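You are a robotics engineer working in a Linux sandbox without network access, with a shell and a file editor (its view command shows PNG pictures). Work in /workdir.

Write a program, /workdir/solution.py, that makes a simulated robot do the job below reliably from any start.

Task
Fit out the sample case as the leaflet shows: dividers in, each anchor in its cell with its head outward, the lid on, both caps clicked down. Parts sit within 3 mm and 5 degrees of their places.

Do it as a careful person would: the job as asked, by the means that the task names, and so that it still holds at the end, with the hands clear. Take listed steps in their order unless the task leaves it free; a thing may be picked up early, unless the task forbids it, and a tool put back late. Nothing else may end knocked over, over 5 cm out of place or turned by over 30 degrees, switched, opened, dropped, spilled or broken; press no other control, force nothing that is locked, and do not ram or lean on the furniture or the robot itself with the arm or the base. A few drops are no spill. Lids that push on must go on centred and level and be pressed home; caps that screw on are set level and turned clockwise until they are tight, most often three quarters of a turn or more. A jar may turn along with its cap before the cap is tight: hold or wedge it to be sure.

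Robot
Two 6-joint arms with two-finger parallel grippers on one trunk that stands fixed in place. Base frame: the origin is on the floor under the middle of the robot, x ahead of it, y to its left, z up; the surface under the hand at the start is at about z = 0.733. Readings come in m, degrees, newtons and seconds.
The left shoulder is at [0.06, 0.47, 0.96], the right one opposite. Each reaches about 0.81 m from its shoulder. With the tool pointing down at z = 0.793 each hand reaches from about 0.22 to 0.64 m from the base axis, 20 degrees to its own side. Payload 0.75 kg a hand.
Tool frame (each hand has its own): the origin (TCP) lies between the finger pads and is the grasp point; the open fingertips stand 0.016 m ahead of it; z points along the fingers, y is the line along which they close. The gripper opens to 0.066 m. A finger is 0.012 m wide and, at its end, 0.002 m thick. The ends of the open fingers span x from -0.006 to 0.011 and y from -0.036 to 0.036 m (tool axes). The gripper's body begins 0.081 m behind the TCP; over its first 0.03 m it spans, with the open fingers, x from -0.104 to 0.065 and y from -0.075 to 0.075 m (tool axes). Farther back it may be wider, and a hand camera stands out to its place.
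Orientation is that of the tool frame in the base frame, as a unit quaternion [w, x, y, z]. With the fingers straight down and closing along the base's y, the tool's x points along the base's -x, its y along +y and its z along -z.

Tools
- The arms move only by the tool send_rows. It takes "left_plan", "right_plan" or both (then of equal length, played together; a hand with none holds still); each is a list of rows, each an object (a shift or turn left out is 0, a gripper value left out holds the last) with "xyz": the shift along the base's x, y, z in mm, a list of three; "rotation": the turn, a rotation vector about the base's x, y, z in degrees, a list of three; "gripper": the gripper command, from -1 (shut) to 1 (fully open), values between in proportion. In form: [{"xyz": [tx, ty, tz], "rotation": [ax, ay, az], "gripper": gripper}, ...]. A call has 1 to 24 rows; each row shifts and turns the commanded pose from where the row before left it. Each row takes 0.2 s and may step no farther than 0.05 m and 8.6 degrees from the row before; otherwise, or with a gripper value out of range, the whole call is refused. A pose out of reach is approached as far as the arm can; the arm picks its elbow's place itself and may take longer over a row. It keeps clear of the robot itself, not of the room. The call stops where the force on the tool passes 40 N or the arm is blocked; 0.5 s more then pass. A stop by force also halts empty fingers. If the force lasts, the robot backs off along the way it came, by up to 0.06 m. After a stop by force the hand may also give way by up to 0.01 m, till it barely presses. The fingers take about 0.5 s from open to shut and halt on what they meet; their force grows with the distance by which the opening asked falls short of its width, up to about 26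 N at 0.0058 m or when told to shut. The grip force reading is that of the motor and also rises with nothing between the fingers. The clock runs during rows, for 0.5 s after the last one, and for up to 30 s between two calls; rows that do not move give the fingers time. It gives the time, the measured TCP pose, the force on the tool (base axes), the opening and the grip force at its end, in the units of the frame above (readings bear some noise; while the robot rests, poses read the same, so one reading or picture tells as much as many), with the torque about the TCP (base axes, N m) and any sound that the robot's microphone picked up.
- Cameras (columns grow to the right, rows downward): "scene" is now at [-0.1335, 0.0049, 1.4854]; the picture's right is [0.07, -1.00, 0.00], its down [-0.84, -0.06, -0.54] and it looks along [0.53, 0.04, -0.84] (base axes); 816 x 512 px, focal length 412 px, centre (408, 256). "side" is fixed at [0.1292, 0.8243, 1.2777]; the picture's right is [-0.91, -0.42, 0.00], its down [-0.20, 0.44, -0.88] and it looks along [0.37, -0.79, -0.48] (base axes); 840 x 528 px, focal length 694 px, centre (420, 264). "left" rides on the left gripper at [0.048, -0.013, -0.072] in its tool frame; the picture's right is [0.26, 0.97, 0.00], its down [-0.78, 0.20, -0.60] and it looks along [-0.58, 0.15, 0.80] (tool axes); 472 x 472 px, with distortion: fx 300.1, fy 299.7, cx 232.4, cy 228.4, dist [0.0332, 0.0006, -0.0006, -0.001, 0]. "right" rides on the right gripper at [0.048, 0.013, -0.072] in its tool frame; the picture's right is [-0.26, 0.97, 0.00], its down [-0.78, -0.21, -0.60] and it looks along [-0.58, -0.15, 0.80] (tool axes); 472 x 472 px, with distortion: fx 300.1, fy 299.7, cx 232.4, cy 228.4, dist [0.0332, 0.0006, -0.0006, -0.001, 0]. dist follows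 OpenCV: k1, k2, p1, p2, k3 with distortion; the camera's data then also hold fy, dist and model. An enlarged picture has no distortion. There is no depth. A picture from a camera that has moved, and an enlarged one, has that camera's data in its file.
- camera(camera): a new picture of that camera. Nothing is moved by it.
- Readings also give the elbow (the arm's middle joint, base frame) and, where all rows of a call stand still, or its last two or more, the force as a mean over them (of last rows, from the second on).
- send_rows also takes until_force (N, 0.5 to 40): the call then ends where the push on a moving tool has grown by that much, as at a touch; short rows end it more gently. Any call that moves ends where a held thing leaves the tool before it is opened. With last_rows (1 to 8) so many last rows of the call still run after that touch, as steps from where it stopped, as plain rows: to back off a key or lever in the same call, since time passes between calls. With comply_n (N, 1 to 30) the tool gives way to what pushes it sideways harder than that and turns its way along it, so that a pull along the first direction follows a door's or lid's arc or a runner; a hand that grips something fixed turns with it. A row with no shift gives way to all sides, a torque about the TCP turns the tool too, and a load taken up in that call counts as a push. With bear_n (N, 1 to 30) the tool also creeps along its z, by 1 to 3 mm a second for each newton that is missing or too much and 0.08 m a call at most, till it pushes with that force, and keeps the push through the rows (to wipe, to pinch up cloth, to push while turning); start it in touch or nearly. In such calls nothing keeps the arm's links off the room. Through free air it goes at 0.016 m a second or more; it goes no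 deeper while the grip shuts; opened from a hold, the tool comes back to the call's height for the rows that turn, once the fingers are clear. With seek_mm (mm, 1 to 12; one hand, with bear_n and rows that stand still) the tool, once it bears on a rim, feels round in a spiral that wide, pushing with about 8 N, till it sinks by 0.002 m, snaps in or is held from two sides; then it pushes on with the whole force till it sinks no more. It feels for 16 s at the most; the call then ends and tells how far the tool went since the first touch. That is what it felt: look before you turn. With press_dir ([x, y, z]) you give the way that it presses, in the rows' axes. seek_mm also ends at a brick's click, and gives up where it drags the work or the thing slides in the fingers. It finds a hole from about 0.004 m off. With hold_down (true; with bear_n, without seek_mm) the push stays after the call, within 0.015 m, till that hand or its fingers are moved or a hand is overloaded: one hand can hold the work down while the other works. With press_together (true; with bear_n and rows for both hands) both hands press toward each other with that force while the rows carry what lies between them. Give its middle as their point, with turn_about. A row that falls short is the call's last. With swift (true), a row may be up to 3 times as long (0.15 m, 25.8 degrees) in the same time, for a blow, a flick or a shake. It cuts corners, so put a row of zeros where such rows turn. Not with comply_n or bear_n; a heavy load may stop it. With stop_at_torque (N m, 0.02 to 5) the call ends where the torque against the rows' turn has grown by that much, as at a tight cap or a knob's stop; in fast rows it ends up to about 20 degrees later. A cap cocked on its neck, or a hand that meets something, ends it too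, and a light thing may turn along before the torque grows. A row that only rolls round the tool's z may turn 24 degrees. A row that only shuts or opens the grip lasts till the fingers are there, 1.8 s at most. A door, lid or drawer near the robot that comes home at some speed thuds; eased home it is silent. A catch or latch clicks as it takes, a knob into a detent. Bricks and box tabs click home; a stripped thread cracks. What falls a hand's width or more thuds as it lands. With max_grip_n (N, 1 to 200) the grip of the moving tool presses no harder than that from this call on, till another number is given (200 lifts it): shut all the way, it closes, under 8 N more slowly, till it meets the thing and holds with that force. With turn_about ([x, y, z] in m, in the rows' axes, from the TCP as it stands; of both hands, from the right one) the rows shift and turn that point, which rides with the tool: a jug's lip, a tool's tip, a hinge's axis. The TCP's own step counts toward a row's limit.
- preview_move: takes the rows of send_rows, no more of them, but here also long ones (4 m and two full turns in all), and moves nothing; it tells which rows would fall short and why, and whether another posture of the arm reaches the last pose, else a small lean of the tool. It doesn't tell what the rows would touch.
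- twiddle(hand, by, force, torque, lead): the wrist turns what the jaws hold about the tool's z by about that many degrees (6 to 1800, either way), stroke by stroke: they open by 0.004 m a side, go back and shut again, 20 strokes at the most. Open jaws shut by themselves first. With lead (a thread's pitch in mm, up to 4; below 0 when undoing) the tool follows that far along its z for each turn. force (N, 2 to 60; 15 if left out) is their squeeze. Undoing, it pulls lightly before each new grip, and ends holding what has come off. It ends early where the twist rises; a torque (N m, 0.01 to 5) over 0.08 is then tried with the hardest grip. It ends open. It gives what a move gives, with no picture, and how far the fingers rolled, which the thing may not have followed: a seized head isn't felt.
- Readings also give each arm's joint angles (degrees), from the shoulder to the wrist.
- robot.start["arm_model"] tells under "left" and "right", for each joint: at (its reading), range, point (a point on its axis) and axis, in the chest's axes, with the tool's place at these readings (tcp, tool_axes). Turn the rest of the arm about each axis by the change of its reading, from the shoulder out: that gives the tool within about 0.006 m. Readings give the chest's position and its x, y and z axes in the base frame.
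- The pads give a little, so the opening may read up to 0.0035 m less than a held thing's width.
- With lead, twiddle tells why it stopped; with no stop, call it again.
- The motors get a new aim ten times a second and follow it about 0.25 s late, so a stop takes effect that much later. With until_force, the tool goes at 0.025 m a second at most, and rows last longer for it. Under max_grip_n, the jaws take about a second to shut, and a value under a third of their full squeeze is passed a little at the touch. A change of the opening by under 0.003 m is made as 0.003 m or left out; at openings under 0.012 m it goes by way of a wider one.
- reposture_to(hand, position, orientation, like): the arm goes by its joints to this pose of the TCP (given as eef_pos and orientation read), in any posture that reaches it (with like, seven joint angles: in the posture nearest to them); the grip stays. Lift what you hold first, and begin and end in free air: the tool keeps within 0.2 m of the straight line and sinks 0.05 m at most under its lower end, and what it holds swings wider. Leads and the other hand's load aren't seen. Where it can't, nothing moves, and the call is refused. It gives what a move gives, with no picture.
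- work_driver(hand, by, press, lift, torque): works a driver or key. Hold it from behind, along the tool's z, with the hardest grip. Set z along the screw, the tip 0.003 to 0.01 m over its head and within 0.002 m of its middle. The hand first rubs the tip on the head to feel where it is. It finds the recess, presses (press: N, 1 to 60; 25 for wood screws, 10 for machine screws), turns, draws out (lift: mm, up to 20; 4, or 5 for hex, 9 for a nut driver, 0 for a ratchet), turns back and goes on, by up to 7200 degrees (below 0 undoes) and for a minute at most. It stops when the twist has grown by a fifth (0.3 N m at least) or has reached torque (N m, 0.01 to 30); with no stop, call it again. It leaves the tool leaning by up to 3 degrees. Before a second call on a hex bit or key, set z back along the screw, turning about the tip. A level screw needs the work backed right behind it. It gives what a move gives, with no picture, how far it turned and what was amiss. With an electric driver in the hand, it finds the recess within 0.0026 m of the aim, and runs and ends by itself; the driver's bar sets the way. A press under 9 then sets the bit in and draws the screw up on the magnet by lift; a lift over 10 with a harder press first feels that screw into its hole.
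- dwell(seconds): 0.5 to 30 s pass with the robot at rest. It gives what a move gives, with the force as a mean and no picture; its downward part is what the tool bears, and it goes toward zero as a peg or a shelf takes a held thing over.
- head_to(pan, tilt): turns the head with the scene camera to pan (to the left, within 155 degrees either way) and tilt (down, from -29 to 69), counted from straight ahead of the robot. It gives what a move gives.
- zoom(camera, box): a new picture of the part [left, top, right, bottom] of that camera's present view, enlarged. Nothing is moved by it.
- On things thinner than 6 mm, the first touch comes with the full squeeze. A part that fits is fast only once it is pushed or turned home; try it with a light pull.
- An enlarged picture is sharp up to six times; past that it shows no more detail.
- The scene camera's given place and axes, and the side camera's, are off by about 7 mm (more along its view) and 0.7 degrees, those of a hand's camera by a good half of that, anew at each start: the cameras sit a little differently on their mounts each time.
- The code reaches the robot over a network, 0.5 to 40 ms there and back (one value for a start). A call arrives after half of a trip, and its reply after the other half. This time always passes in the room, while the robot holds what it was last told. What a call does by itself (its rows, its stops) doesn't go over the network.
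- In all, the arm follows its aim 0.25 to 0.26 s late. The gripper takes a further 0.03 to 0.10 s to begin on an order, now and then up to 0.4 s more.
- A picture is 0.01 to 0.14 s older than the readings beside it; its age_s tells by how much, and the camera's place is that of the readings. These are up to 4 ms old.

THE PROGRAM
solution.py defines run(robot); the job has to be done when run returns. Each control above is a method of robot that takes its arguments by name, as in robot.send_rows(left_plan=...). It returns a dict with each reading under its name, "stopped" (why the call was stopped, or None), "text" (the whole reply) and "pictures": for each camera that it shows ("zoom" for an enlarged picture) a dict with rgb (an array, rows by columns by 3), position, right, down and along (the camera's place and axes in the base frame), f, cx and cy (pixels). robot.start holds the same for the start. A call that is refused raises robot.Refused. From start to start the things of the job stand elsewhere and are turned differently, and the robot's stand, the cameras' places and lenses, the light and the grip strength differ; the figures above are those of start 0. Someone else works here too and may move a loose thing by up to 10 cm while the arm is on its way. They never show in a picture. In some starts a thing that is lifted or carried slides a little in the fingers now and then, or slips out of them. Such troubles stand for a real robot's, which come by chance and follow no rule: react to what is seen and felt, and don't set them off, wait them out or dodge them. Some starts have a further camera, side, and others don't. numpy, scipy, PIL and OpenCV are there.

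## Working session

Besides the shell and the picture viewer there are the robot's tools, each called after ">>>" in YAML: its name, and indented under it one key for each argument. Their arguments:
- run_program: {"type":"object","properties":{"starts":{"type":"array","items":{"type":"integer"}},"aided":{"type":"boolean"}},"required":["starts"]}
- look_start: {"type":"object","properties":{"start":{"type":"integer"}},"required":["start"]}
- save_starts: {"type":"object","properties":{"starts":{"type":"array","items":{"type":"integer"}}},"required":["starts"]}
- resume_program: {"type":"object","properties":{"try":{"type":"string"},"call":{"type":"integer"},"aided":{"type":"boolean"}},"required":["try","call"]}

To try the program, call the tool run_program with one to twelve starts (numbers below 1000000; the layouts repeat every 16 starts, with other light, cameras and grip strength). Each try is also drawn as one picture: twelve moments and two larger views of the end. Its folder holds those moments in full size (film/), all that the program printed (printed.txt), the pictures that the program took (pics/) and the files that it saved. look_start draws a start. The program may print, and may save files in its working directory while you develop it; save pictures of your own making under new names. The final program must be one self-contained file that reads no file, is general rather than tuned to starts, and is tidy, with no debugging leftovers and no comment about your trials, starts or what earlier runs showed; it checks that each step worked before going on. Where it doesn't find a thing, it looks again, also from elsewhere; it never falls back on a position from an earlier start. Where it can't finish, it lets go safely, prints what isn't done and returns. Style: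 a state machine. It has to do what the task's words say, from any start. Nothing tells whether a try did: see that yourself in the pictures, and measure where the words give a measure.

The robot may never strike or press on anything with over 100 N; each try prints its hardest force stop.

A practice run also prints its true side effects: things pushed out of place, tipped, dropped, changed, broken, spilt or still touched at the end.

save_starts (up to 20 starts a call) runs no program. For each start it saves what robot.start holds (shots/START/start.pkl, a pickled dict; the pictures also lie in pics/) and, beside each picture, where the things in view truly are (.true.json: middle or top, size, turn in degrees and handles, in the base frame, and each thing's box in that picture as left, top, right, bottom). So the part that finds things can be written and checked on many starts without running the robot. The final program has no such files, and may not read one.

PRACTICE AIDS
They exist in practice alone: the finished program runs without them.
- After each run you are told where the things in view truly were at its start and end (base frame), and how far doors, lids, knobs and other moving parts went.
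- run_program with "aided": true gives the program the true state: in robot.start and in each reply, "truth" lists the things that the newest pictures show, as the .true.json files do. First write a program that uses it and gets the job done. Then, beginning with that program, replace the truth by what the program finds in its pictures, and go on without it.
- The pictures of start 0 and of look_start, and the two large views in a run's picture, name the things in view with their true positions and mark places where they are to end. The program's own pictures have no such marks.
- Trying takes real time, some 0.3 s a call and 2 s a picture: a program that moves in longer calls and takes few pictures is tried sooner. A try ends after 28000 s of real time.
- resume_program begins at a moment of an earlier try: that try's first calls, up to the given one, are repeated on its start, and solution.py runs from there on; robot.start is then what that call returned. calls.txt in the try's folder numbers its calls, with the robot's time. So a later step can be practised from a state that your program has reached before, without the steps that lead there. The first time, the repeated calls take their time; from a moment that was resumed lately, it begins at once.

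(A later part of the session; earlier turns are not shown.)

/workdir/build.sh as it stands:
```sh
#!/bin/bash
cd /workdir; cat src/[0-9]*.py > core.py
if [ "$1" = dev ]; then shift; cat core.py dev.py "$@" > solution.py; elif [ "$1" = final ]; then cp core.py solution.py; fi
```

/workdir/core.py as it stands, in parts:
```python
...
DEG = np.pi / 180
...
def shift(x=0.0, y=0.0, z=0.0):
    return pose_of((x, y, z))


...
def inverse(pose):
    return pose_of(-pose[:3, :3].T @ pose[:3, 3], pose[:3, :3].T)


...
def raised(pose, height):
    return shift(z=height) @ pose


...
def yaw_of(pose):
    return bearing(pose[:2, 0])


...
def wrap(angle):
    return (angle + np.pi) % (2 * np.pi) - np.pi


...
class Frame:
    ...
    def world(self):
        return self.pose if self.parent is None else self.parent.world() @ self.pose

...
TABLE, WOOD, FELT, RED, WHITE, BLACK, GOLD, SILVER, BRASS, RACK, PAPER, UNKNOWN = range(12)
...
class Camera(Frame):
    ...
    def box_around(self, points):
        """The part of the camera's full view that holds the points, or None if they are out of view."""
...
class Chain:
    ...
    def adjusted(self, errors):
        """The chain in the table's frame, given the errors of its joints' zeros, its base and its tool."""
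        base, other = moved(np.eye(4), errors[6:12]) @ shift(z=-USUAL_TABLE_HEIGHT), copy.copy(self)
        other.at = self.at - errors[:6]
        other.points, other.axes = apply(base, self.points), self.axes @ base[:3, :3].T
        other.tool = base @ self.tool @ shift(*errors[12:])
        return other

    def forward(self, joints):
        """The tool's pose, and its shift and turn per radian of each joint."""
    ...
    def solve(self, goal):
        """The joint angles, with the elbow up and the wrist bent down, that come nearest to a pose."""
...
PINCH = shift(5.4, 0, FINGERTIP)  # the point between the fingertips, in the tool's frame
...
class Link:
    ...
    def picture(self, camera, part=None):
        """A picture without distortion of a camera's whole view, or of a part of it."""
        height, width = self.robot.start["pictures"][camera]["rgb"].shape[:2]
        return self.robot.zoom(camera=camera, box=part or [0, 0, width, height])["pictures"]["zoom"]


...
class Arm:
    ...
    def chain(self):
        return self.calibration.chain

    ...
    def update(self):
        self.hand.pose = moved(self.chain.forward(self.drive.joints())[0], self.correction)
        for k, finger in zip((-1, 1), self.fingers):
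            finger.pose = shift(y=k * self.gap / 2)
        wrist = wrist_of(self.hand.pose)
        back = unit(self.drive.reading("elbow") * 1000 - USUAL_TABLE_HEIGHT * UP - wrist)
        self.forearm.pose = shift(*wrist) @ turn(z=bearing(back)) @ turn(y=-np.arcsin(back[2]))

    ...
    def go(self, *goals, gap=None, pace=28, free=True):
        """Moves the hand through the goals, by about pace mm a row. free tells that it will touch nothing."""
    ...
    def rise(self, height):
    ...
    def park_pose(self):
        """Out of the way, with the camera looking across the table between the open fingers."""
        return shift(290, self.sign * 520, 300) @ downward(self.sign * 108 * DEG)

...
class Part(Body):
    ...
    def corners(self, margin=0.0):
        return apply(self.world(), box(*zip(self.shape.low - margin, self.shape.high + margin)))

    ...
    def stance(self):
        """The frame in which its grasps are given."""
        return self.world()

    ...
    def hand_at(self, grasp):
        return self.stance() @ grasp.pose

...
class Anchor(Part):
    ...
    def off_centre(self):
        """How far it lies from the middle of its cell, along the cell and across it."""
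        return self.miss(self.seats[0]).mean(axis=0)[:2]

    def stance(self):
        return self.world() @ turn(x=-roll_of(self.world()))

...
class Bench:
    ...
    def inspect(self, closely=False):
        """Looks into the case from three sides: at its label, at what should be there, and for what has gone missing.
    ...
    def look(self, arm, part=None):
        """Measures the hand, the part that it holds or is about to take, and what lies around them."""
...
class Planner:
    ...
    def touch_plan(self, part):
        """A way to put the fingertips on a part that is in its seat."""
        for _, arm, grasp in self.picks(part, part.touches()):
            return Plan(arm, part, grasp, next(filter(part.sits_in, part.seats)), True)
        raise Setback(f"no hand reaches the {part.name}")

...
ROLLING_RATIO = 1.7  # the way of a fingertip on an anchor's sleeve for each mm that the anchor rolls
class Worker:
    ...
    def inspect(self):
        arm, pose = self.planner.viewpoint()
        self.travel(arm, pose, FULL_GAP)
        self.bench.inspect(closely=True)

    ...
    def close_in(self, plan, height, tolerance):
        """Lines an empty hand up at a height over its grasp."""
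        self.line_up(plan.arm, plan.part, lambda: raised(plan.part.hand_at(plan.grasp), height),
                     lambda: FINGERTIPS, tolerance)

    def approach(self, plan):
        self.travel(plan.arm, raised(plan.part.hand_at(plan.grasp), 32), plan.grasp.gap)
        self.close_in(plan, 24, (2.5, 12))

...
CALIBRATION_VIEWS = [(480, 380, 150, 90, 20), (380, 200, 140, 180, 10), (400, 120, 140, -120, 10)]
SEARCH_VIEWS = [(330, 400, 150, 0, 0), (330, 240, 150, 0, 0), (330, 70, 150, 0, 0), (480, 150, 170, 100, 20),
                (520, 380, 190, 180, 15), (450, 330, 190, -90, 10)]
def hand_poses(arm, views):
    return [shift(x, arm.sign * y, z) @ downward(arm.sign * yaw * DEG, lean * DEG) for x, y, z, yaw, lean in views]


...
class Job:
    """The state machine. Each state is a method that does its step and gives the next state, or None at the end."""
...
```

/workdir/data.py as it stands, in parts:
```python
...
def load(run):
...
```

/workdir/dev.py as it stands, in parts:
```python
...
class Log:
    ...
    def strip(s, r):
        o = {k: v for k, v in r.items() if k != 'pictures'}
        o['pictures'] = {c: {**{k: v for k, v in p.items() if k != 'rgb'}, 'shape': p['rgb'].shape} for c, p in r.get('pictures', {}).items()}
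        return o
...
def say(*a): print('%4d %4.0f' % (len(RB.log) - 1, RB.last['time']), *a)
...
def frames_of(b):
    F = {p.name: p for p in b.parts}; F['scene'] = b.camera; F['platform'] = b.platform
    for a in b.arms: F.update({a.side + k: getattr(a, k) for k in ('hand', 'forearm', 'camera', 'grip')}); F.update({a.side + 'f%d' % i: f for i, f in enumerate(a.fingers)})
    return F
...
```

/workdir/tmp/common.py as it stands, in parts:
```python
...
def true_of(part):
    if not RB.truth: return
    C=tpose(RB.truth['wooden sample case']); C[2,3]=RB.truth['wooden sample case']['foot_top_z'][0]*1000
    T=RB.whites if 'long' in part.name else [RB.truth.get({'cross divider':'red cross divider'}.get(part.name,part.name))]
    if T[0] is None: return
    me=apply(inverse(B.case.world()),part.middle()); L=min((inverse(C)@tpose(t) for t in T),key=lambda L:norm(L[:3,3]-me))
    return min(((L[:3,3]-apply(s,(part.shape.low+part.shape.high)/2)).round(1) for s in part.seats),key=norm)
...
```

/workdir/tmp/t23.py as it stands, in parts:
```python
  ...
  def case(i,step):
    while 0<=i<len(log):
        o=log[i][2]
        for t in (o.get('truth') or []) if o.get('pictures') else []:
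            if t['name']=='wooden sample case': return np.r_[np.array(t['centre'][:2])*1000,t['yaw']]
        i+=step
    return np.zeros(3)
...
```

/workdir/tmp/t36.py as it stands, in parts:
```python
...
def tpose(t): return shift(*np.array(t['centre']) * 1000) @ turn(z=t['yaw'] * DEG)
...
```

```bash
cd /workdir && grep -l "def main" tmp/*.py; ls runs | grep -v "^0[01]\|^02[0-5]" | head -30; grep -n "arm_model" -r tmp/*.py src | head; cat src/50_chain.py | sed -n 1,130p
```

```text
tmp/m1.py
tmp/m2.py
026_start123
027_start123
028_start123
029_start123
030_start123
031_start123
032_start123
033_start123
034_start124
034_start125
034_start126
034_start127
034_start128
034_start129
034_start130
034_start131
034_start132
034_start133
034_start134
034_start135
src/50_chain.py:22:        model = start["arm_model"][side]

# ----------------------------------------------------------------------------------------- kinematics

JOINTS = [0, 1, 3, 4, 5, 6]
JOINT_MARGINS = np.array([10, 2, 10, 10, 10, 10])  # degrees to keep from the ends of their ranges
WRIST_BEHIND = 200.0


def downward(yaw, lean=0.0):
    """The hand's axes, fingers down and camera toward yaw. A positive lean takes the wrist away from that side."""
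    return turn(z=yaw) @ turn(x=np.pi) @ turn(y=lean)


def wrist_of(pose):
    return pose[:3, 3] - WRIST_BEHIND * pose[:3, 2]


class Chain:
    """The six joints of an arm, in the base frame."""

    def __init__(self, start, side):
        model = start["arm_model"][side]
        chest = pose_of(np.array(start["chest position"]) * 1000, np.array(start["chest axes"]).T)
        self.at = np.array(model["at"])[JOINTS] * DEG
        self.limits = np.array(model["range"])[JOINTS] * DEG
        self.points = apply(chest, np.array(model["point"])[JOINTS] * 1000)
        self.axes = np.array([unit(chest[:3, :3] @ model["axis"][j]) for j in JOINTS])
        axes = Rotation.from_matrix(chest[:3, :3] @ np.array(model["tool_axes"]).T).as_matrix()
        self.tool = pose_of(apply(chest, np.array(model["tcp"]) * 1000), axes)

    @property
    def shoulder(self):
        return self.points[1]

    def adjusted(self, errors):
        """The chain in the table's frame, given the errors of its joints' zeros, its base and its tool."""
        base, other = moved(np.eye(4), errors[6:12]) @ shift(z=-USUAL_TABLE_HEIGHT), copy.copy(self)
        other.at = self.at - errors[:6]
        other.points, other.axes = apply(base, self.points), self.axes @ base[:3, :3].T
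        other.tool = base @ self.tool @ shift(*errors[12:])
        return other

    def forward(self, joints):
        """The tool's pose, and its shift and turn per radian of each joint."""
        pose, points, axes = np.eye(4), [], []
        for point, axis, angle in zip(self.points, self.axes, joints - self.at):
            points.append(apply(pose, point))
            axes.append(pose[:3, :3] @ axis)
            swing = rotation(axis * angle)
            pose = pose @ pose_of(point - swing @ point, swing)
        pose = pose @ self.tool
        return pose, np.hstack([np.cross(axes, pose[:3, 3] - points), axes]).T

    def stretch(self, pose):
        """How far the wrist is from the shoulder."""
        return norm(wrist_of(pose) - self.shoulder)

    def solve(self, goal):
        """The joint angles, with the elbow up and the wrist bent down, that come nearest to a pose."""
        joints = np.array([0, 20, 90, 0, 0, 0]) * DEG
        swing = bearing(wrist_of(goal) - self.shoulder) - bearing(wrist_of(self.tool) - self.shoulder)
        joints[0] = self.at[0] + self.axes[0, 2] * wrap(swing)
        for _ in range(12):
            pose, rates = self.forward(joints)
            miss = wrist_of(goal) - wrist_of(pose)
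            if norm(miss) < 1:
                break
            wrist_rates = rates[:3, :3] - WRIST_BEHIND * np.cross(rates[3:, :3].T, pose[:3, 2]).T
            joints[:3] += np.clip(np.linalg.solve(wrist_rates, miss), -0.5, 0.5)
            joints[2] = max(joints[2], 5 * DEG)
        pose, rates = self.forward(joints)
        roll, bend = rates[3:, 3], rates[3:, 4]
        wrist = np.column_stack([roll, bend, np.cross(roll, bend)])
        joints[3:] = Rotation.from_matrix(wrist.T @ goal[:3, :3] @ pose[:3, :3].T @ wrist).as_euler("XYX")
        return self.refine(goal, joints)

    def refine(self, goal, joints):
        for _ in range(2):
            pose, rates = self.forward(joints)
            joints = joints + np.clip(np.linalg.solve(rates, difference(goal, pose)), -0.1, 0.1)
        return joints

    def strain(self, pose):
        """0 for a pose that the arm takes with ease, 1 at the bounds of what it should be asked."""
        if self.stretch(pose) > 601:
            return 1 + (self.stretch(pose) - 590) / 30
        joints = self.solve(pose)
        room = np.minimum(joints - self.limits[:, 0], self.limits[:, 1] - joints) / DEG
        return max(0.0, (self.stretch(pose) - 520) / 70, 1 + (JOINT_MARGINS - room).max() / 12,
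                   (abs(joints[3]) / DEG - 65) / 20, (28 - joints[4] / DEG) / 14)


class Calibration:
    """Learns an arm's true chain from the poses in which its hand was seen."""

    PRIOR = np.r_[np.array([1, 1.1, 1.2, 2, 1.8, 2.8]) * DEG, spread(10, 10, 8, 0.2, 0.2, 0.7), 2, 1, 1]
    NOISE = spread(1.2, 1.2, 1.2, 0.25, 0.25, 0.25)

    def __init__(self, chain):
        self.given, self.sightings = chain, []
        self.errors, self.covariance = np.zeros(15), np.diag(self.PRIOR ** 2)
        self.chain = chain.adjusted(self.errors)

    def predict(self, joints):
        """The hand's pose, and its shift and turn per unit of each error."""
        pose, rates = self.chain.forward(joints)
        base = np.eye(6)
        base[:3, 3:] = np.cross(np.eye(3), pose[:3, 3]).T
        return pose, np.hstack([rates, base, np.vstack([pose[:3, :3], np.zeros((3, 3))])])

    def doubt(self, joints):
        """The covariance of the predicted pose."""
        rates = self.predict(joints)[1]
        return rates @ self.covariance @ rates.T + np.diag(self.NOISE ** 2)

    def learn(self, joints, pose, covariance):
        self.sightings = [s for s in self.sightings if norm(s[0] - joints) > 8 * DEG][-50:]
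        self.sightings.append((joints, pose, np.linalg.inv(covariance + np.diag(self.NOISE ** 2))))
        for _ in range(3):
            matrix, vector = np.diag(1 / self.PRIOR ** 2), -self.errors / self.PRIOR ** 2
            for at, seen, weight in self.sightings:
                predicted, rates = self.predict(at)
                miss = difference(seen, predicted)
                weight = weight / np.sqrt(1 + miss @ weight @ miss / 16)
                matrix, vector = matrix + rates.T @ weight @ rates, vector + rates.T @ weight @ miss
            self.covariance = np.linalg.inv(matrix)
            self.errors = self.errors + self.covariance @ vector
            self.chain = self.given.adjusted(self.errors)
```

```bash
cd /workdir && cat tmp/m1.py; echo ------; cat tmp/m2.py; echo; cat tmp/v1.py; ./py - <<'E'
import pickle
log=pickle.load(open('runs/034_start128/log.pkl','rb'))
for i in range(910,922): print(i,log[i][0],log[i][1].get('camera'),[s['what'] for s in log[i][2].get('snap',[])])
print(log[0][2].keys())
E
sed -n 912,922p runs/034_start128/calls.txt | cut -c1-100; cat runs/033_start123/printed.txt | head; cat src/85_plans.py
```

```text
hook(Bench,'try_spot',after=lambda s,r,part,spot,views: None if isinstance(part,Anchor) or r[0]>.72 else say('try',part.name,spot[:2,3],round(r[0],2)))
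hook(Bench,'look',after=lambda s,f,arm:(say('look',arm.side,round(f.share(camera=arm.camera),2),round(f.share(camera=s.camera),2),arm.correction/U),overlay(f,'')))
def main(rb):
    link=Link(rb); arms=[Arm(link,s) for s in ('left','right')]
    for a in arms: a.go(a.park_pose(),gap=30); say(difference(a.hand.pose,a.park_pose())/U)
    b=Bench(link,arms); b.aim_head(); b.survey(); compare(b); say('missing',[p.name for p in b.parts if not p.found], 'table', -b.platform.world()[2,3], RB.truth['wooden sample case']['foot_top_z'])
    for a in arms:
        s=a.sign
        for i,P in enumerate([shift(480,s*380,150)@downward(s*90*DEG,20*DEG),shift(380,s*200,140)@downward(np.pi,10*DEG),shift(400,s*120,140)@downward(-s*120*DEG,10*DEG)]):
            a.go(P); say('miss',difference(a.hand.pose,P)/U)
            if i==0: g=a.camera.pose; say('cam',a.find_camera(),difference(a.camera.pose,g)/U)
            h=a.hand.pose
            try: b.look(a); say('   change',difference(a.hand.pose,h)/U)
            except Setback as e: say(e)
        say(a.calibration.errors/np.r_[[DEG]*6,U,1,1,1])
        P=shift(380,s*60,70)@downward(s*100*DEG,-15*DEG)
        for k in range(5):
            a.go(P); say('miss',difference(a.hand.pose,P)/U); h=a.hand.pose; b.look(a); say('   change',difference(a.hand.pose,h)/U)
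            if k>1: P=raised(P,-3)
        a.go(raised(P,80),a.park_pose())
------

def seat(self,plan):
    arm,part=plan.arm,plan.part; self.take(plan); self.travel(arm,self.aim(plan,part.entry+12))
    def off(): return (apply(inverse(B.case.world())@part.world(),part.ends())-apply(plan.target,part.ends())).round(1).ravel()
    if isinstance(part,Anchor):
        k=B.anchors.index(part); self.hover(plan,36,(2,12))
        for h in (12,8,4,0) if k%5<2 else ():
            arm.go(self.aim(plan,h),pace=4,free=False); B.look(arm,part); say('X depth',h,off())
        if k%5<2: arm.go(raised(arm.hand.pose,4),pace=4,free=False); B.look(arm,part)
        else: self.hover(plan,11,(.9,1.2))
        say('X before',off()); true_in_case(part)
    else:
        self.thread(plan); B.look(arm,part); say('X home',off())
        for f in (5,) if not isinstance(part,Cap) else (6,12,18,24,30):
            arm.press(f); B.look(arm,part); say('X pressed',f,off())
    self.let_go(plan,arm.gap+part.slack)
    try: B.look(arm,part)
    except Setback as e: say('X',e)
hook(Worker,'height',after=lambda s,r,p:say('X height',round(r,1)))
Worker.seat=seat
def main(rb):
    begin(rb); bring()
    for x in B.dividers+B.anchors+[B.lid]+B.caps: fit(x)
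    for a in B.arms: W.park(a)
    B.close_up(B.case.corners(10))

_eq=Outline.equations; _loc=Bench.locate_hand
def variant(v):
    w=float(v[1:] or 1)
    def eq(s,*a,**k):
        m,W,r=_eq(s,*a,**k)
        if v[0] in 'CD':
            scale=s.view.f/max(90,norm(s.body.world()[:3,3]-s.view.camera.world()[:3,3]))
            W=W/(1+(scale*0.5)**2)*w
        return m,W,r
    Outline.equations=eq
    def loc(self,arm,view,depth=200):
        if v[0] in 'BD' and depth==200:
            fit=Fit([view],self.scenery(),self.bodies(),{arm.hand:spread(1.5,1.5,1.5,.3,.3,.3)},2)
            if fit.share()>0.65: return True
            fit.undo()
        return _loc(self,arm,view,depth)
    Bench.locate_hand=loc
910 zoom left []
911 zoom scene []
912 zoom right []
913 send_rows None []
914 send_rows None []
915 send_rows None [('inspect',)]
916 zoom scene []
917 zoom left []
918 zoom right []
919 send_rows None []
920 send_rows None []
921 send_rows None [('look', 'left', 'gold eye anchor', (), {})]
dict_keys(['stopped', 'text', 'time', 'left_eef_pos', 'left_orientation', 'left_force', 'left_wrist_torque', 'left_finger_gap', 'left_finger_force', 'left_joint angles', 'left_elbow', 'right_eef_pos', 'right_orientation', 'right_force', 'right_wrist_torque', 'right_finger_gap', 'right_finger_force', 'right_joint angles', 'right_elbow', 'chest position', 'chest axes', 'head pan, tilt', 'truth', 'arm_model', 'pictures'])
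912 1197.0 s zoom
913 1200.6 s send_rows
914 1206.1 s send_rows
915 1210.1 s send_rows
916 1210.1 s zoom
917 1210.2 s zoom
918 1211.2 s zoom
919 1217.5 s send_rows
920 1223.0 s send_rows
921 1226.3 s send_rows
922 1226.4 s zoom
14 [378.5 -80.3 815.9] [3.2, 4.2, 12.5] None None
22 [378.8 -80.4 815.7] [1.7, 4.1, 18.2] None None
29 [378.8 -80.4 815.5] [5.6, 6.8, 27.6] snap None
up [376.8 -81.7 816.4] [1.3, 2.2, -1.2] pop None
rise [374.2 -84.6 819.6] [-0.6, -1.1, -5.6] None None
14 [377.4 -81.  816. ] [0.0, 0.5, 11.1] None None
22 [377.7 -81.  815.8] [6.8, 8.8, 18.2] None None
29 [377.7 -81.2 815.5] [6.1, 7.5, 26.8] snap None
up [375.6 -82.8 816.3] [-0.3, -1.0, -1.8] pop None
rise [373.2 -85.5 821.5] [0.2, -0.1, -5.4] None None
# ---------------------------------------------------------------------------------------------- plans

Plan = collections.namedtuple("Plan", "arm part grasp target final")
Plan.__doc__ = "Which arm takes which part how, and its target: a seat in the case if final, else a pose on the table."

MAX_STRAIN = 1.13
SWING = 25 * DEG  # how far a part may turn between the fingers on its way


class Planner:
    """Chooses grasps, places and ways that the arms can manage without touching anything else."""

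    def __init__(self, bench):
        self.bench, self.arms = bench, bench.arms
        self.palm = palm_shape().wireframe(14)
        self.fingers = {k: finger_shape(k, BLACK).wireframe(4) for k in (-1, 1)}

    def free_arms(self):
        return [arm for arm in self.arms if not arm.held]

    def hand_points(self, gap):
        return np.vstack([self.palm] + [points + [0, k * gap / 2, 0] for k, points in self.fingers.items()])

    def clearance(self, points, ignore=(), limit=20.0):
        """How near the points come to the things on the table and to the robot's platform."""
        return min(body.shape.distance(apply(inverse(body.world()), points), limit)
                   for body in self.bench.scenery() + [self.bench.platform] if body not in ignore)

    def effort(self, arm, pose, gap, ignore):
        """What speaks against holding the hand so: strain and lack of room."""
        strain = arm.chain.strain(pose)
        if strain > MAX_STRAIN:
            return np.inf
        points = apply(pose, self.hand_points(gap))
        room = min(self.clearance(points, ignore), points[:len(self.palm), 2].min())
        return strain ** 2 + max(0, 1 - room / 8) ** 2 * 3 if room > 0 else np.inf

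    def picks(self, part, grasps, count=100, ignore=()):
        """The cheapest ways to get at a part, each as its cost, the arm and the grasp."""
        for arm in self.arms:
            if arm.held is part:
                return [(0, arm, arm.plan.grasp._replace(pose=inverse(part.stance()) @ arm.hand.pose))]
        picks = []
        for grasp, arm in itertools.product(sorted(grasps, key=lambda grasp: grasp.cost), self.free_arms()):
            if len(picks) == count and grasp.cost > picks[-1][0]:
                break
            cost = grasp.cost + self.effort(arm, part.hand_at(grasp), grasp.gap, [part, *ignore])
            if cost < np.inf:
                picks = sorted(picks + [(cost, arm, grasp)], key=first)[:count]
        return picks

    def plans(self, part, targets, final):
        """Yields the ways to take a part to targets, given as (handicap, pose), the easiest first.

        The poses are seats in the case if final, else they are counted from the table.
        """
        picks = self.picks(part, part.grasps(final), 100 if final else 16)
        options = sorted(((cost + handicap, arm, grasp, target) for cost, arm, grasp in picks
                          for handicap, target in targets), key=first)
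        ready = []
        for cost, arm, grasp, target in options:
            while ready and ready[0][0] <= cost:
                yield ready.pop(0)[1]
            take = part.hand_at(grasp)
            put = part.hand_for(raised(self.bench.case.world() @ target, 24) if final else target, take, final)
            cost += self.effort(arm, put, grasp.width if final else grasp.gap, [part])
            cost += 0.03 * norm(difference(put, take)[3:])
            if cost < np.inf:
                ready = sorted(ready + [(cost, Plan(arm, part, grasp, target, final))], key=first)
        yield from (plan for _, plan in ready)

    def seats_for(self, part, case_pose):
        """The free seats for a part. Of two loose caps, each gets the pin on its side."""
        seats = self.bench.free_seats(part)
        if isinstance(part, Cap) and all(cap.found for cap in self.bench.caps):
            side = part.middle()[1] - np.mean([cap.middle()[1] for cap in self.bench.caps])
            return [max(seats, key=lambda seat: side * (case_pose @ seat)[1, 3])]
        return seats

    def seat_plan(self, part, seats=None):
        seats = seats or self.seats_for(part, self.bench.case.pose)
        targets = [(0, seat @ symmetry) for seat in seats for symmetry in part.symmetries]
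        return next(self.plans(part, targets, True), None)

    def touch_plan(self, part):
        """A way to put the fingertips on a part that is in its seat."""
        for _, arm, grasp in self.picks(part, part.touches()):
            return Plan(arm, part, grasp, next(filter(part.sits_in, part.seats)), True)
        raise Setback(f"no hand reaches the {part.name}")

    def viewpoint(self):
        """An arm that is to look into the case, and the pose of its hand for that."""
        case = self.bench.case
        for _, arm, grasp in self.picks(case, case.viewpoints(), 1):
            return arm, case.hand_at(grasp)
        raise Setback("no hand can look into the case")

    def free_places(self, part, keep_clear):
        """Poses on the table, with handicaps, in which a part is easy to take and off the patches to keep clear."""
        taken = np.float32(~self.bench.table)
        taken[:cells_of([225, 0])[0]] = 1
        for other in self.bench.found():
            if other is not part:
                paint(taken, other.corners(12 if other.shape.high[2] > 25 else 0), 1)
        for points in keep_clear:
            paint(taken, points, 1)
        room = cv2.distanceTransform(np.uint8(taken == 0), cv2.DIST_L2, 5) * GRID_STEP
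        spots = np.array(list(itertools.product(range(260, 720, 10), range(-600, 601, 10))), float)
        stretch = np.min([np.linalg.norm(spots - arm.chain.shoulder[:2], axis=1) for arm in self.arms], axis=0)
        way = np.linalg.norm(spots - part.middle()[:2], axis=1)
        places, (length, width) = [], part.shape.high[:2] - [0, 10]
        footprint = box(np.linspace(-length, length, 7), np.linspace(-width, width, 7), [0])
        for yaw in np.arange(-180, 180, 30) * DEG:
            heading = turn(z=yaw_of(part.world()) + yaw)
            covered = spots[:, None] + apply(heading, footprint)[:, :2]
            free = np.minimum(room[cells_of(covered)].min(axis=1) + 10, room[cells_of(spots)])
            cost = way / 500 + np.maximum(0, 50 - free) / 15 + np.maximum(0, stretch - 490) / 60
            cost[(free < 30) | (way < 25) | (stretch > 700) | (stretch < 240)] = np.inf
            while cost.min() < np.inf:
                places.append((cost.min(), shift(*spots[cost.argmin()]) @ heading @ part.lies[0]))
                cost[np.linalg.norm(spots - spots[cost.argmin()], axis=1) < 55] = np.inf
        return places

    def aside_plan(self, part, case_poses, keep_clear=()):
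        """A way to set a part down so that it can go on to one of its seats once the case is in its last pose.

        Failing that, it is a way to bring the part nearer, or to remove a neighbour that keeps the hands from it.
        """
        case, lid = self.bench.case, self.bench.lid
        if not self.picks(part, part.grasps(False), 1):
            neighbour, hand = self.hindrance(part, len(keep_clear))
            return self.aside_plan(neighbour, case_poses, [*keep_clear, hand])
        swept = [apply(pose, patch(PIN_X + 20, CASE_Y + 20)) for pose in case_poses]
        places = self.free_places(part, [*keep_clear, *swept])
        if isinstance(part, Cap) and lid.seated() and not part.seated():
            places += [(1, lid.world() @ shift(x, y, LID_PANE) @ turn(z=yaw * DEG))
                       for x in (-40, 40) for y in (-50, 50) for yaw in range(0, 360, 30)]
        seats, fallback, dead_ends = self.seats_for(part, case_poses[-1]), None, []
        for plan in self.plans(part, places, False):
            if all(norm(difference(plan.target, other) / spread(150, 150, 30, 40, 40, 40)) > 1 for other in dead_ends):
                with part.imagined_at(plan.target), case.imagined_at(case_poses[-1]):
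                    if self.seat_plan(part, seats):
                        return plan
                fallback = fallback or plan
                dead_ends += [plan.target @ symmetry for symmetry in part.symmetries]
        if not fallback:
            raise Setback(f"there is no place for the {part.name}")
        return fallback

    def hindrance(self, part, depth):
        """The small part that lies most in the way of taking a part, and the points of the hand that would take it."""
        others = [other for other in self.bench.scenery()
                  if isinstance(other, (Anchor, Cap)) and other.parent is None and other is not part]
        picks = self.picks(part, part.grasps(False), 1, others)
        if not picks or depth > 2:
            raise Setback(f"no hand reaches the {part.name}")
        _, _, grasp = picks[0]
        hand = apply(part.world() @ grasp.pose, self.hand_points(grasp.gap))
        return min(others, key=lambda other: other.shape.distance(apply(inverse(other.world()), hand), 20)), hand

    def route(self, arm, goal):
        """Waypoints toward a goal: up, and across at the lowest height that is clear even if the load swings."""
        points, start = self.hand_points(arm.gap), arm.hand.pose
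        for swing in (0, -SWING, SWING) if arm.held else ():
            points = np.vstack([points, apply(arm.grip.pose @ turn(y=swing) @ arm.held.pose, arm.held.bounds)])
        routes = []
        for height in (65, 90, 120, 160, 210):
            up, over = (arm.within_reach(raised(pose, max(0, height - apply(pose, points)[:, 2].min())))
                        for pose in (start, goal))
            across = [*arm.level_stops(up, over), over] if arm.held else [over]
            poses = [arm.chain.forward(joints)[0] for joints in arm.path(across, 40, up)]
            routes.append((self.clearance(np.vstack([apply(pose, points) for pose in poses])), [up, *across]))
            if routes[-1][0] > 14:
                break
        return max(routes, key=first)[1]

    # Moving the case

    def case_stretch(self, pose):
        """How far the arms must stretch, leaning the hands a little, to fill the case at a pose."""
        def stretch(part_middles, points, give):
            arm = min(self.arms, key=lambda arm: norm(arm.chain.shoulder - np.mean(part_middles, axis=0)))
            offsets = np.abs(apply(inverse(pose), arm.chain.shoulder) - points)[:, :2]
            return np.linalg.norm(np.maximum(offsets - give, 0), axis=1).max()

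        bench = self.bench
        return max(stretch([anchor.middle() for anchor in bench.anchors[:1]], patch(55.5, 72), (55, 0)),
                   stretch([bench.rack.middle()], patch(0, 54), (55, 0)),
                   stretch([bench.rack.middle()], patch(0, 0), (0, 35)))

    def case_way(self):
        """The poses through which to slide the case into reach, and the small parts that lie in that way."""
        bench, start = self.bench, self.bench.case.world()
        others = [part for part in bench.found() if bench.case not in part.lineage()]
        outlines = [apply(part.world(), part.bounds[part.bounds[:, 2] == part.shape.low[2]]) for part in others]
        points, firsts = np.vstack(outlines), np.cumsum([0] + [len(outline) for outline in outlines[:-1]])
        small = np.array([isinstance(part, (Anchor, Cap)) for part in others])

        def gaps(pose):
            return np.minimum.reduceat(Case.distances(apply(inverse(pose), points)), firsts)

        def cost_of(goal, margin=0):
            cells, feet = apply(goal, patch(55.5, 72)), apply(goal, patch(CASE_X - 30 - margin, CASE_Y - 35 - margin))
            if cells[:, 0].min() < 274 - margin or not bench.table[cells_of(feet)].all():
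                return np.inf
            return max(self.case_stretch(goal), 545) + norm(difference(goal, start) / spread(40, 40, 40, 10, 10, 10))

        goals = [shift(x, y) @ turn(z=yaw_of(start) + yaw * DEG)
                 for x in range(345, 430, 8) for y in range(-80, 101, 10) for yaw in range(-90, 91, 10)]
        inertia = 8 if len(bench.group(bench.case)) == 1 else 20
        best, margins = (cost_of(start, 12) - inertia, [start], []), np.minimum(gaps(start) - 2, 12)
        for cost, goal in sorted(((cost_of(goal), goal) for goal in goals), key=first):
            if cost >= best[0]:
                break
            for lag, swerve in ((1, 0), (2, 0), (0.6, 0), (1, -40), (1, 40)):
                way = [shift(y=swerve * np.sin(t * np.pi))
                       @ moved(start, difference(goal, start) * np.repeat([t, t ** lag], 3)) for t in np.arange(11) / 10]
                blocking = (np.min([gaps(pose) for pose in way], axis=0) < margins) | (gaps(goal) < 20)
                total = cost + 4 * blocking.sum() + abs(lag - 1) + abs(swerve) / 10
                if total < best[0] and not np.any(blocking & ~small):
                    best = total, way, list(itertools.compress(others, blocking))
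        return best[1:]

    def case_plan(self, way):
        """The hold on a wall of the case with which an arm gets farthest along a way, and that part of the way."""
        case, options = self.bench.case, []
        for arm, grasp in itertools.product(self.free_arms(), case.grasps(False)):
            count = next((i for i, pose in enumerate(way) if arm.chain.stretch(pose @ grasp.pose) > 595), len(way))
            if count > 2:
                pull = unit((inverse(way[0]) @ way[count - 1] @ grasp.pose - grasp.pose)[:3, 3])
                lever = np.cross(grasp.pose[:3, 3], pull)
                options.append((grasp.cost + abs(lever[2]) / 80 + (len(way) - count) / 2, arm, grasp, count))
        best_cost, best = np.inf, None
        for cost, arm, grasp, count in sorted(options, key=first):
            for i in (0, count - 1, count // 2):
                if cost < best_cost:
                    with case.imagined_at(way[i]):
                        cost += self.effort(arm, way[i] @ grasp.pose, grasp.gap, [case]) / 2
            if cost < best_cost:
                best_cost, best = cost, Plan(arm, case, grasp, way[:count], False)
        if not best:
            raise Setback("no hand reaches the case")
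        return best
```

```bash
cd /workdir && cat > mkres.py <<'E'
"""mkres.py RUN_startN call -> tmp/res.py with begin(rb), which restores the job as it was at that call (needs a snap there)"""
import pickle,sys,base64,zlib
log=pickle.load(open(f'runs/{sys.argv[1]}/log.pkl','rb')); i=int(sys.argv[2])
S=log[i][2]['snap'][-1]; st={k:log[0][2][k] for k in ('arm_model','chest position','chest axes','pictures')}
open('tmp/res.py','w').write('''
import base64,zlib
_S,_ST=_pk.loads(zlib.decompress(base64.b64decode(%r)))
def begin(rb):
    rb.start=dict(rb.start,**_ST); rb.start['pictures']={c:dict(p,rgb=np.zeros(p['shape'])) for c,p in _ST['pictures'].items()}; rb.log[0]=('start',{},rb.strip(rb.start))
    Job(rb); F=frames_of(B)
    for n,(pose,par,found,tint) in _S['frames'].items():
        F[n].pose,F[n].parent=pose,F.get(par)
        if found is not None: F[n].found=found
        if tint is not None: F[n].table_tint=tint
    for a in B.arms:
        c=a.calibration; c.errors,c.covariance,a.correction,h=_S['arms'][a.side]; a.calibrated=True; c.chain=c.given.adjusted(c.errors); a.update()
        for p in hand_poses(a,CALIBRATION_VIEWS+SEARCH_VIEWS)+[a.park_pose()]:
            q=c.chain.solve(p); c.sightings.append((q,c.chain.forward(q)[0],np.linalg.inv(np.diag(c.NOISE**2))))
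    B.table=_S['table']; B.levelled=B.label_seen=True
'''%base64.b64encode(zlib.compress(pickle.dumps((S,st)))))
E
./py mkres.py 034_start128 915; wc -c tmp/res.py
cat > tmp/x1.py <<'E'
def sample(a,n,dt,tag):
    out=[]
    for i in range(n):
        B.link.picture('scene',B.camera.box_around(a.corners(20))); t=RB.truth[a.name]
        L=inverse(tpose(RB.truth['wooden sample case']))@tpose(t); dev=wrap(yaw_of(L)-np.pi*(a.metal==GOLD))
        out.append('%.0f/%.1f'%(true_of(a)[1],np.arctan2(np.sin(dev)*0.066,np.cos(dev))/DEG)); _time.sleep(dt)
    say('X',tag,a.name,' '.join(out))
def roll(self,plan):
        arm, anchor = plan.arm, plan.part
        self.approach(plan)
        self.close_in(plan, 6, (1.0, 1.5))
        across = self.bench.case.world()[:3, 1]
        aim = shift(*across * anchor.off_centre()[1] * (ROLLING_RATIO - 1) / 2) @ anchor.hand_at(plan.grasp)
        arm.go(raised(aim, 3), pace=3, free=False)
        for depth in (2.5, 3, 4, 5, 6):
            start, aim = aim, shift(*-across * np.clip(anchor.off_centre()[1] * 1.4, -4, 4)) @ aim
            if abs((inverse(self.bench.case.world() @ plan.target) @ aim @ PINCH)[1, 3]) > 6:
                break
            arm.go(raised(start, -depth), raised(aim, -depth), pace=1.2, free=False)
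            self.bench.look(arm, anchor); sample(anchor,3,.3,'pressed %s'%(inverse(anchor.stance())@arm.hand.pose@PINCH)[:3,3].round(1))
            if abs(anchor.off_centre()[1]) < 0.8:
                break
        arm.go(raised(arm.hand.pose, 4), pace=0.3, free=False)
        sample(anchor,14,.3,'lifted %s'%(inverse(anchor.stance())@arm.hand.pose@PINCH)[:3,3].round(1))
        arm.rise(21)
        sample(anchor,14,.3,'risen')
        self.bench.look(arm, anchor)
def main(rb):
    begin(rb); B.inspect(closely=True)
    for k in (2,7,8,2,2):
        roll(W,P.touch_plan(B.anchors[k]))
E
./build.sh dev tmp/common.py tmp/res.py tmp/x1.py
```

```text
13850 tmp/res.py
```

>>> resume_program:
  try: "034_start128"
  call: 915
  aided: true

```text
start 128: the program ran to its end; ended at 1514 s after 339 calls; force stops 0; side effects: none; picture: runs/035_start128/film.png
truly, at the start (base frame, m): wooden sample case middle [0.49, -0.068, 0.749], turned -92.0 degrees; red cross divider middle [0.301, -0.331, 0.747], turned -108.0 degrees; white long divider middle [0.326, -0.339, 0.747], turned -108.0 degrees; white long divider middle [0.35, -0.347, 0.747], turned -108.0 degrees; white long divider middle [0.375, -0.355, 0.747], turned -108.0 degrees; white long divider middle [0.4, -0.363, 0.747], turned -108.0 degrees; gold countersunk anchor middle [0.51, 0.314, 0.733], turned 81.0 degrees; gold stud anchor middle [0.335, 0.171, 0.734], turned 117.0 degrees; gold dome anchor middle [0.705, 0.206, 0.734], turned -52.0 degrees; gold hook anchor middle [0.431, 0.142, 0.735], turned 107.0 degrees; gold eye anchor middle [0.298, 0.288, 0.735], turned 82.0 degrees; silver countersunk anchor middle [0.401, 0.326, 0.733], turned -91.0 degrees; silver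 stud anchor middle [0.6, 0.149, 0.734], turned 95.0 degrees; silver dome anchor middle [0.299, 0.05, 0.734], turned -111.0 degrees; silver hook anchor middle [0.503, 0.166, 0.735], turned -87.0 degrees; silver eye anchor middle [0.45, 0.301, 0.735], turned 87.0 degrees
truly, at the end (base frame, m): wooden sample case middle [0.359, 0.042, 0.749], turned -92.0 degrees; red cross divider middle [0.359, 0.042, 0.744], turned -2.0 degrees; white long divider middle [0.305, 0.044, 0.744], turned -92.0 degrees; white long divider middle [0.341, 0.043, 0.744], turned -92.0 degrees; white long divider middle [0.377, 0.041, 0.744], turned -92.0 degrees; white long divider middle [0.413, 0.04, 0.744], turned -92.0 degrees; gold countersunk anchor middle [0.289, 0.1, 0.74], turned 112.0 degrees; gold stud anchor middle [0.325, 0.098, 0.74], turned 105.0 degrees; gold dome anchor middle [0.363, 0.097, 0.74], turned 87.0 degrees; gold hook anchor middle [0.397, 0.095, 0.741], turned -2.0 degrees; gold eye anchor middle [0.436, 0.095, 0.741], turned 160.0 degrees; silver countersunk anchor middle [0.285, -0.011, 0.739], turned -92.0 degrees; silver stud anchor middle [0.321, -0.013, 0.74], turned -8.0 degrees; silver dome anchor middle [0.357, -0.013, 0.74], turned -92.0 degrees; silver hook anchor middle [0.393, -0.015, 0.741], turned 178.0 degrees; silver eye anchor middle [0.429, -0.017, 0.741], turned -124.0 degrees
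```

```bash
cd /workdir; grep -h " X \|INSPECT\|TRUE\|CRASH\|Error" runs/035*/printed.txt | cut -c1-260
```

```text
   7 1211 INSPECT x [-0.5  0.7 -0.2  0.1 -0.3  0.1  0.4 -0.4  0.5 -0.3] y [ 3.  -0.5  2.1  0.1  0.4  0.4  0.6 -2.8 -2.1  0.1] not seated ['lid', 'first cap', 'second cap']
   7 1211    TRUE x [-0.6  0.8  0.4  0.7 -0.   1.5  0.8 -0.4  0.9  0.1] y [ 3.1 -0.9  2.1  0.1  0.   0.  -0.  -3.1 -2.1 -0.1]
  31 1240 X pressed [-0.6  0.   6.7] gold dome anchor 2/-0.9 2/-0.9 2/-0.9
  38 1247 X pressed [-0.4  1.3  7.2] gold dome anchor 0/-11.5 0/-11.5 0/-11.5
  53 1254 X lifted [-0.2  1.8 10.7] gold dome anchor -1/-14.8 -1/-14.8 -1/-14.8 -1/-14.8 -1/-14.8 -1/-14.8 -1/-14.8 -1/-14.8 -1/-14.8 -1/-14.8 -1/-14.8 -1/-14.8 -1/-14.8 -1/-14.8
  68 1261 X risen gold dome anchor -1/-14.8 -1/-14.8 -1/-14.8 -1/-14.8 -1/-14.8 -1/-14.8 -1/-14.8 -1/-14.8 -1/-14.8 -1/-14.8 -1/-14.8 -1/-14.8 -1/-14.8 -1/-14.8
  95 1297 X pressed [2.1 0.7 7. ] silver dome anchor -3/13.8 -3/13.8 -3/13.8
 102 1304 X pressed [3.  1.6 6.9] silver dome anchor -0/-2.4 -0/-2.4 -0/-2.4
 117 1311 X lifted [ 3.3  1.5 10.1] silver dome anchor -0/0.0 -0/0.0 -0/0.0 -0/0.0 -0/0.0 -0/0.0 -0/0.0 -0/0.0 -0/0.0 -0/0.0 -0/0.0 -0/0.0 -0/0.0 -0/0.0
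 132 1318 X risen silver dome anchor -0/0.0 -0/0.0 -0/0.0 -0/0.0 -0/0.0 -0/0.0 -0/0.0 -0/0.0 -0/0.0 -0/0.0 -0/0.0 -0/0.0 -0/0.0 -0/0.0
 165 1369 X pressed [-1.  -1.1  7.5] silver stud anchor 1/28.3 1/28.3 1/28.3
 180 1376 X lifted [-0.7 -1.4  9.2] silver stud anchor -0/32.1 -0/32.1 -0/32.1 -0/32.1 -0/32.1 -0/32.1 -0/32.1 -0/32.1 -0/32.1 -0/32.1 -0/32.1 -0/32.1 -0/32.1 -0/32.1
 195 1383 X risen silver stud anchor -0/32.1 -0/32.1 -0/32.1 -0/32.1 -0/32.1 -0/32.1 -0/32.1 -0/32.1 -0/32.1 -0/32.1 -0/32.1 -0/32.1 -0/32.1 -0/32.1
 222 1428 X pressed [-1.6 -0.8  6.9] gold dome anchor -1/-14.8 -1/-14.8 -1/-14.8
 229 1434 X pressed [-1.3 -1.7  6.8] gold dome anchor 1/-5.6 1/-5.6 1/-5.6
 236 1440 X pressed [-1.3 -1.3  6.7] gold dome anchor 0/-8.4 0/-8.4 0/-8.4
 251 1448 X lifted [-0.4 -0.8 10.1] gold dome anchor 2/-0.1 2/-0.1 2/-0.1 2/-0.1 2/-0.1 2/-0.1 2/-0.1 2/-0.1 2/-0.1 2/-0.1 2/-0.1 2/-0.1 2/-0.1 2/-0.1
 266 1454 X risen gold dome anchor 2/-0.1 2/-0.1 2/-0.1 2/-0.1 2/-0.1 2/-0.1 2/-0.1 2/-0.1 2/-0.1 2/-0.1 2/-0.1 2/-0.1 2/-0.1 2/-0.1
 292 1483 X pressed [-0.2 -0.4  6.7] gold dome anchor 2/-0.5 2/-0.5 2/-0.5
 299 1489 X pressed [-0.3  0.3  6.7] gold dome anchor 1/-5.6 1/-5.6 1/-5.6
 306 1495 X pressed [-0.2  0.6  6.8] gold dome anchor 0/-8.1 0/-8.1 0/-8.1
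 321 1503 X lifted [ 0.5  0.  11.1] gold dome anchor 2/-0.1 2/-0.1 2/-0.1 2/-0.1 2/-0.1 2/-0.1 2/-0.1 2/-0.1 2/-0.1 2/-0.1 2/-0.1 2/-0.1 2/-0.1 2/-0.1
 336 1509 X risen gold dome anchor 2/-0.1 2/-0.1 2/-0.1 2/-0.1 2/-0.1 2/-0.1 2/-0.1 2/-0.1 2/-0.1 2/-0.1 2/-0.1 2/-0.1 2/-0.1 2/-0.1
```

```bash
cd /workdir && ./py tmp/t22.py 034_start125 1160 1184 "silver dome anchor" | sed 's/(\[0.373, 0.032, 0.754\], -90.0, 0, \[[0-9., ]*\]), //' | cut -c1-190;  ./py tmp/t22.py 034_start125 1252 1271 "silver dome anchor" | sed 's/(\[0.373, 0.032, 0.754\], -90.0, 0, \[[0-9., ]*\]), //' | cut -c1-190; cat tmp/t22.py; ./py - <<'E'
import pickle,numpy as np
log=pickle.load(open('runs/034_start125/log.pkl','rb'))
for i in list(range(1163,1183))+list(range(1252,1270)):
    if log[i][0]=='send_rows': print(i,log[i][2]['right_joint angles'])
E
```

```text
1162 zoom [([0.376, -0.022, 0.745], -89.0, 86, [0.73, 0.761])]
1164 1734.1 r 8 cmd [  3.1  -2.4 -25.9] [ 0.   0.2 -0.1] 1st [ 2.2 -0.6 -2.3] [] -> [374.7 -21.1 771.8] F [0.2, 0.2, 3.6] gap 0.0026 None
1166 zoom [([0.376, -0.022, 0.745], -89.0, 86, [0.73, 0.761])]
1168 1738.7 r 4 cmd [ 1.  -0.1 -2.7] [ 0.1 -0.   0.2] 1st [ 0.5 -0.2 -1.8] [] -> [375.3 -20.  770.1] F [0.1, 2.7, 3.4] gap 0.0026 None
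1169 1741.8 r 13 cmd [-4.8  6.3  8.1] [ 1.2 -0.7 -0.1] 1st [-0.6  3.9  1.9] [] -> [374.3 -19.2 766.7] F [9.3, 11.2, -1.7] gap 0.0026 None
1171 zoom [([0.374, -0.022, 0.746], -27.0, 86, [0.729, 0.762])]
1173 1747.5 r 10 cmd [-1.8  0.3 -0.6] [-0.1  0.  -0. ] 1st [ 4.2  0.1 -2.7] [] -> [372.4 -19.2 766.8] F [6.4, 7.6, -2.9] gap 0.0026 None
1175 zoom [([0.374, -0.022, 0.746], -27.0, 86, [0.729, 0.762])]
1177 1753.6 r 11 cmd [-1.7 -0.3 -1. ] [-0.   0.1  0. ] 1st [ 2.9 -2.  -8.8] [] -> [367.7 -18.5 766.9] F [-0.4, -0.7, 0.1] gap 0.0026 None
1179 zoom [([0.372, -0.022, 0.746], -12.0, 86, [0.727, 0.764])]
1181 1760.7 r 17 cmd [ 2.4  2.7 10.1] [ 0.7 -0.6 -0.1] 1st [ 1.3  1.2 -0.7] [] -> [368.9 -18.6 769.5] F [6.9, 7.6, -4.9] gap 0.0026 None
1182 1762.5 r 6 cmd [ 2.4  1.1 21.8] [ 0.2 -0.6 -0.3] 1st [ 1.2 -0.2  1.7] [] -> [369.9 -18.3 789.3] F [-0.6, -1.7, -4.8] gap 0.0026 None
1184 zoom [([0.376, -0.022, 0.745], -89.0, 86, [0.73, 0.761])]
1253 zoom [([0.376, -0.022, 0.745], -89.0, 86, [0.73, 0.761])]
1255 1909.5 r 4 cmd [ -0.4   1.4 -12.3] [-0.7  0.3  0.1] 1st [ -0.6   1.5 -11. ] [] -> [376.3 -20.2 769.8] F [-8.2, -11.2, 2.8] gap 0.0036 None
1256 1912.5 r 12 cmd [-5.8  1.5  4. ] [ 0.7 -0.2 -0.1] 1st [0.8 1.  4.4] [] -> [373.7 -20.3 766.6] F [6.1, 6.6, -1.9] gap 0.0036 None
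1258 zoom [([0.375, -0.022, 0.746], -32.0, 86, [0.729, 0.762])]
1260 1917.9 r 10 cmd [-1.8  0.1 -0.7] [-0.1 -0.1 -0.1] 1st [ 2.4 -2.6 -4.8] [] -> [373.7 -20.  766.7] F [8.5, 11.4, -1.9] gap 0.0036 None
1262 zoom [([0.375, -0.022, 0.746], -35.0, 86, [0.729, 0.762])]
1264 1923.4 r 11 cmd [-2.3  0.3 -1. ] [ 0.1  0.1 -0. ] 1st [ 5.5 -0.4 -1.9] [] -> [371.1 -19.8 766.5] F [8.3, 10.3, -1.3] gap 0.0036 None
1266 zoom [([0.373, -0.022, 0.746], -15.0, 86, [0.728, 0.764])]
1268 1930.1 r 17 cmd [6.5 1.1 9.9] [ 0.6 -0.7 -0.4] 1st [ 5.5 -0.4 -0.9] [] -> [370.7 -20.6 767.6] F [4.7, 3.5, -4.9] gap 0.0036 None
1269 1931.8 r 6 cmd [ 0.8  0.4 20.2] [-0.  -0.2 -0.1] 1st [-0.4 -0.8  0.1] [] -> [371.6 -20.6 787.2] F [1.2, 0.0, -5.3] gap 0.0036 None
1271 zoom [([0.37, -0.022, 0.745], -8.0, 86, [0.726, 0.765])]
import pickle,sys,numpy as np
np.set_printoptions(precision=1,suppress=True,linewidth=220)
log=pickle.load(open(f'runs/{sys.argv[1]}/log.pkl','rb'))
a,b=int(sys.argv[2]),int(sys.argv[3])
for i in range(a,b+1):
    n,k,o=log[i]
    if n=='send_rows':
        s='left' if 'left_plan' in k else 'right'; P=k[s+'_plan']
        X=np.array([r.get('xyz',[0,0,0]) for r in P]); R=np.array([r.get('rotation',[0,0,0]) for r in P])
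        print(i,'%.1f'%o['time'],s[0],len(P),'cmd',X.sum(0),R.sum(0),'1st',X[0],[r['gripper'] for r in P if 'gripper' in r],'->',np.array(o[s+'_eef_pos'])*1000,'F',o[s+'_force'],'gap',o[s+'_finger_gap'],o['stopped'] and o['stopped'][:60])
    else:
        T={x['name']:x for x in o.get('truth') or []}
        if k.get('camera')=='scene': print(i,n,[(T[x]['centre'],T[x]['yaw'],T[x].get('tilt'),T[x]['foot_top_z']) for x in ['wooden sample case']+sys.argv[4:] if x in T])
1164 [55.1, 48.9, 0.0, 69.2, -0.5, 56.6, 142.7]
1168 [55.1, 49.1, 0.0, 69.3, -0.3, 55.9, 142.0]
1169 [55.2, 49.1, 0.0, 70.0, -0.4, 54.6, 142.1]
1173 [55.5, 48.9, 0.0, 70.5, -0.5, 54.3, 142.7]
1177 [55.8, 48.7, 0.0, 70.9, -0.4, 54.5, 142.8]
1181 [55.9, 48.4, 0.0, 70.9, -0.8, 54.6, 143.1]
1182 [55.9, 46.4, 0.0, 70.6, -1.1, 56.7, 143.5]
1255 [55.0, 49.1, 0.0, 69.3, -0.3, 55.8, 142.1]
1256 [55.1, 49.1, 0.0, 70.0, 0.0, 55.0, 142.4]
1260 [55.3, 49.0, 0.0, 70.3, -0.5, 54.5, 142.9]
1264 [55.5, 48.8, 0.0, 70.7, -0.3, 54.3, 142.8]
1268 [55.5, 48.7, 0.0, 70.7, -0.4, 54.8, 142.9]
1269 [55.5, 46.7, 0.0, 70.3, -0.7, 57.0, 143.2]
```

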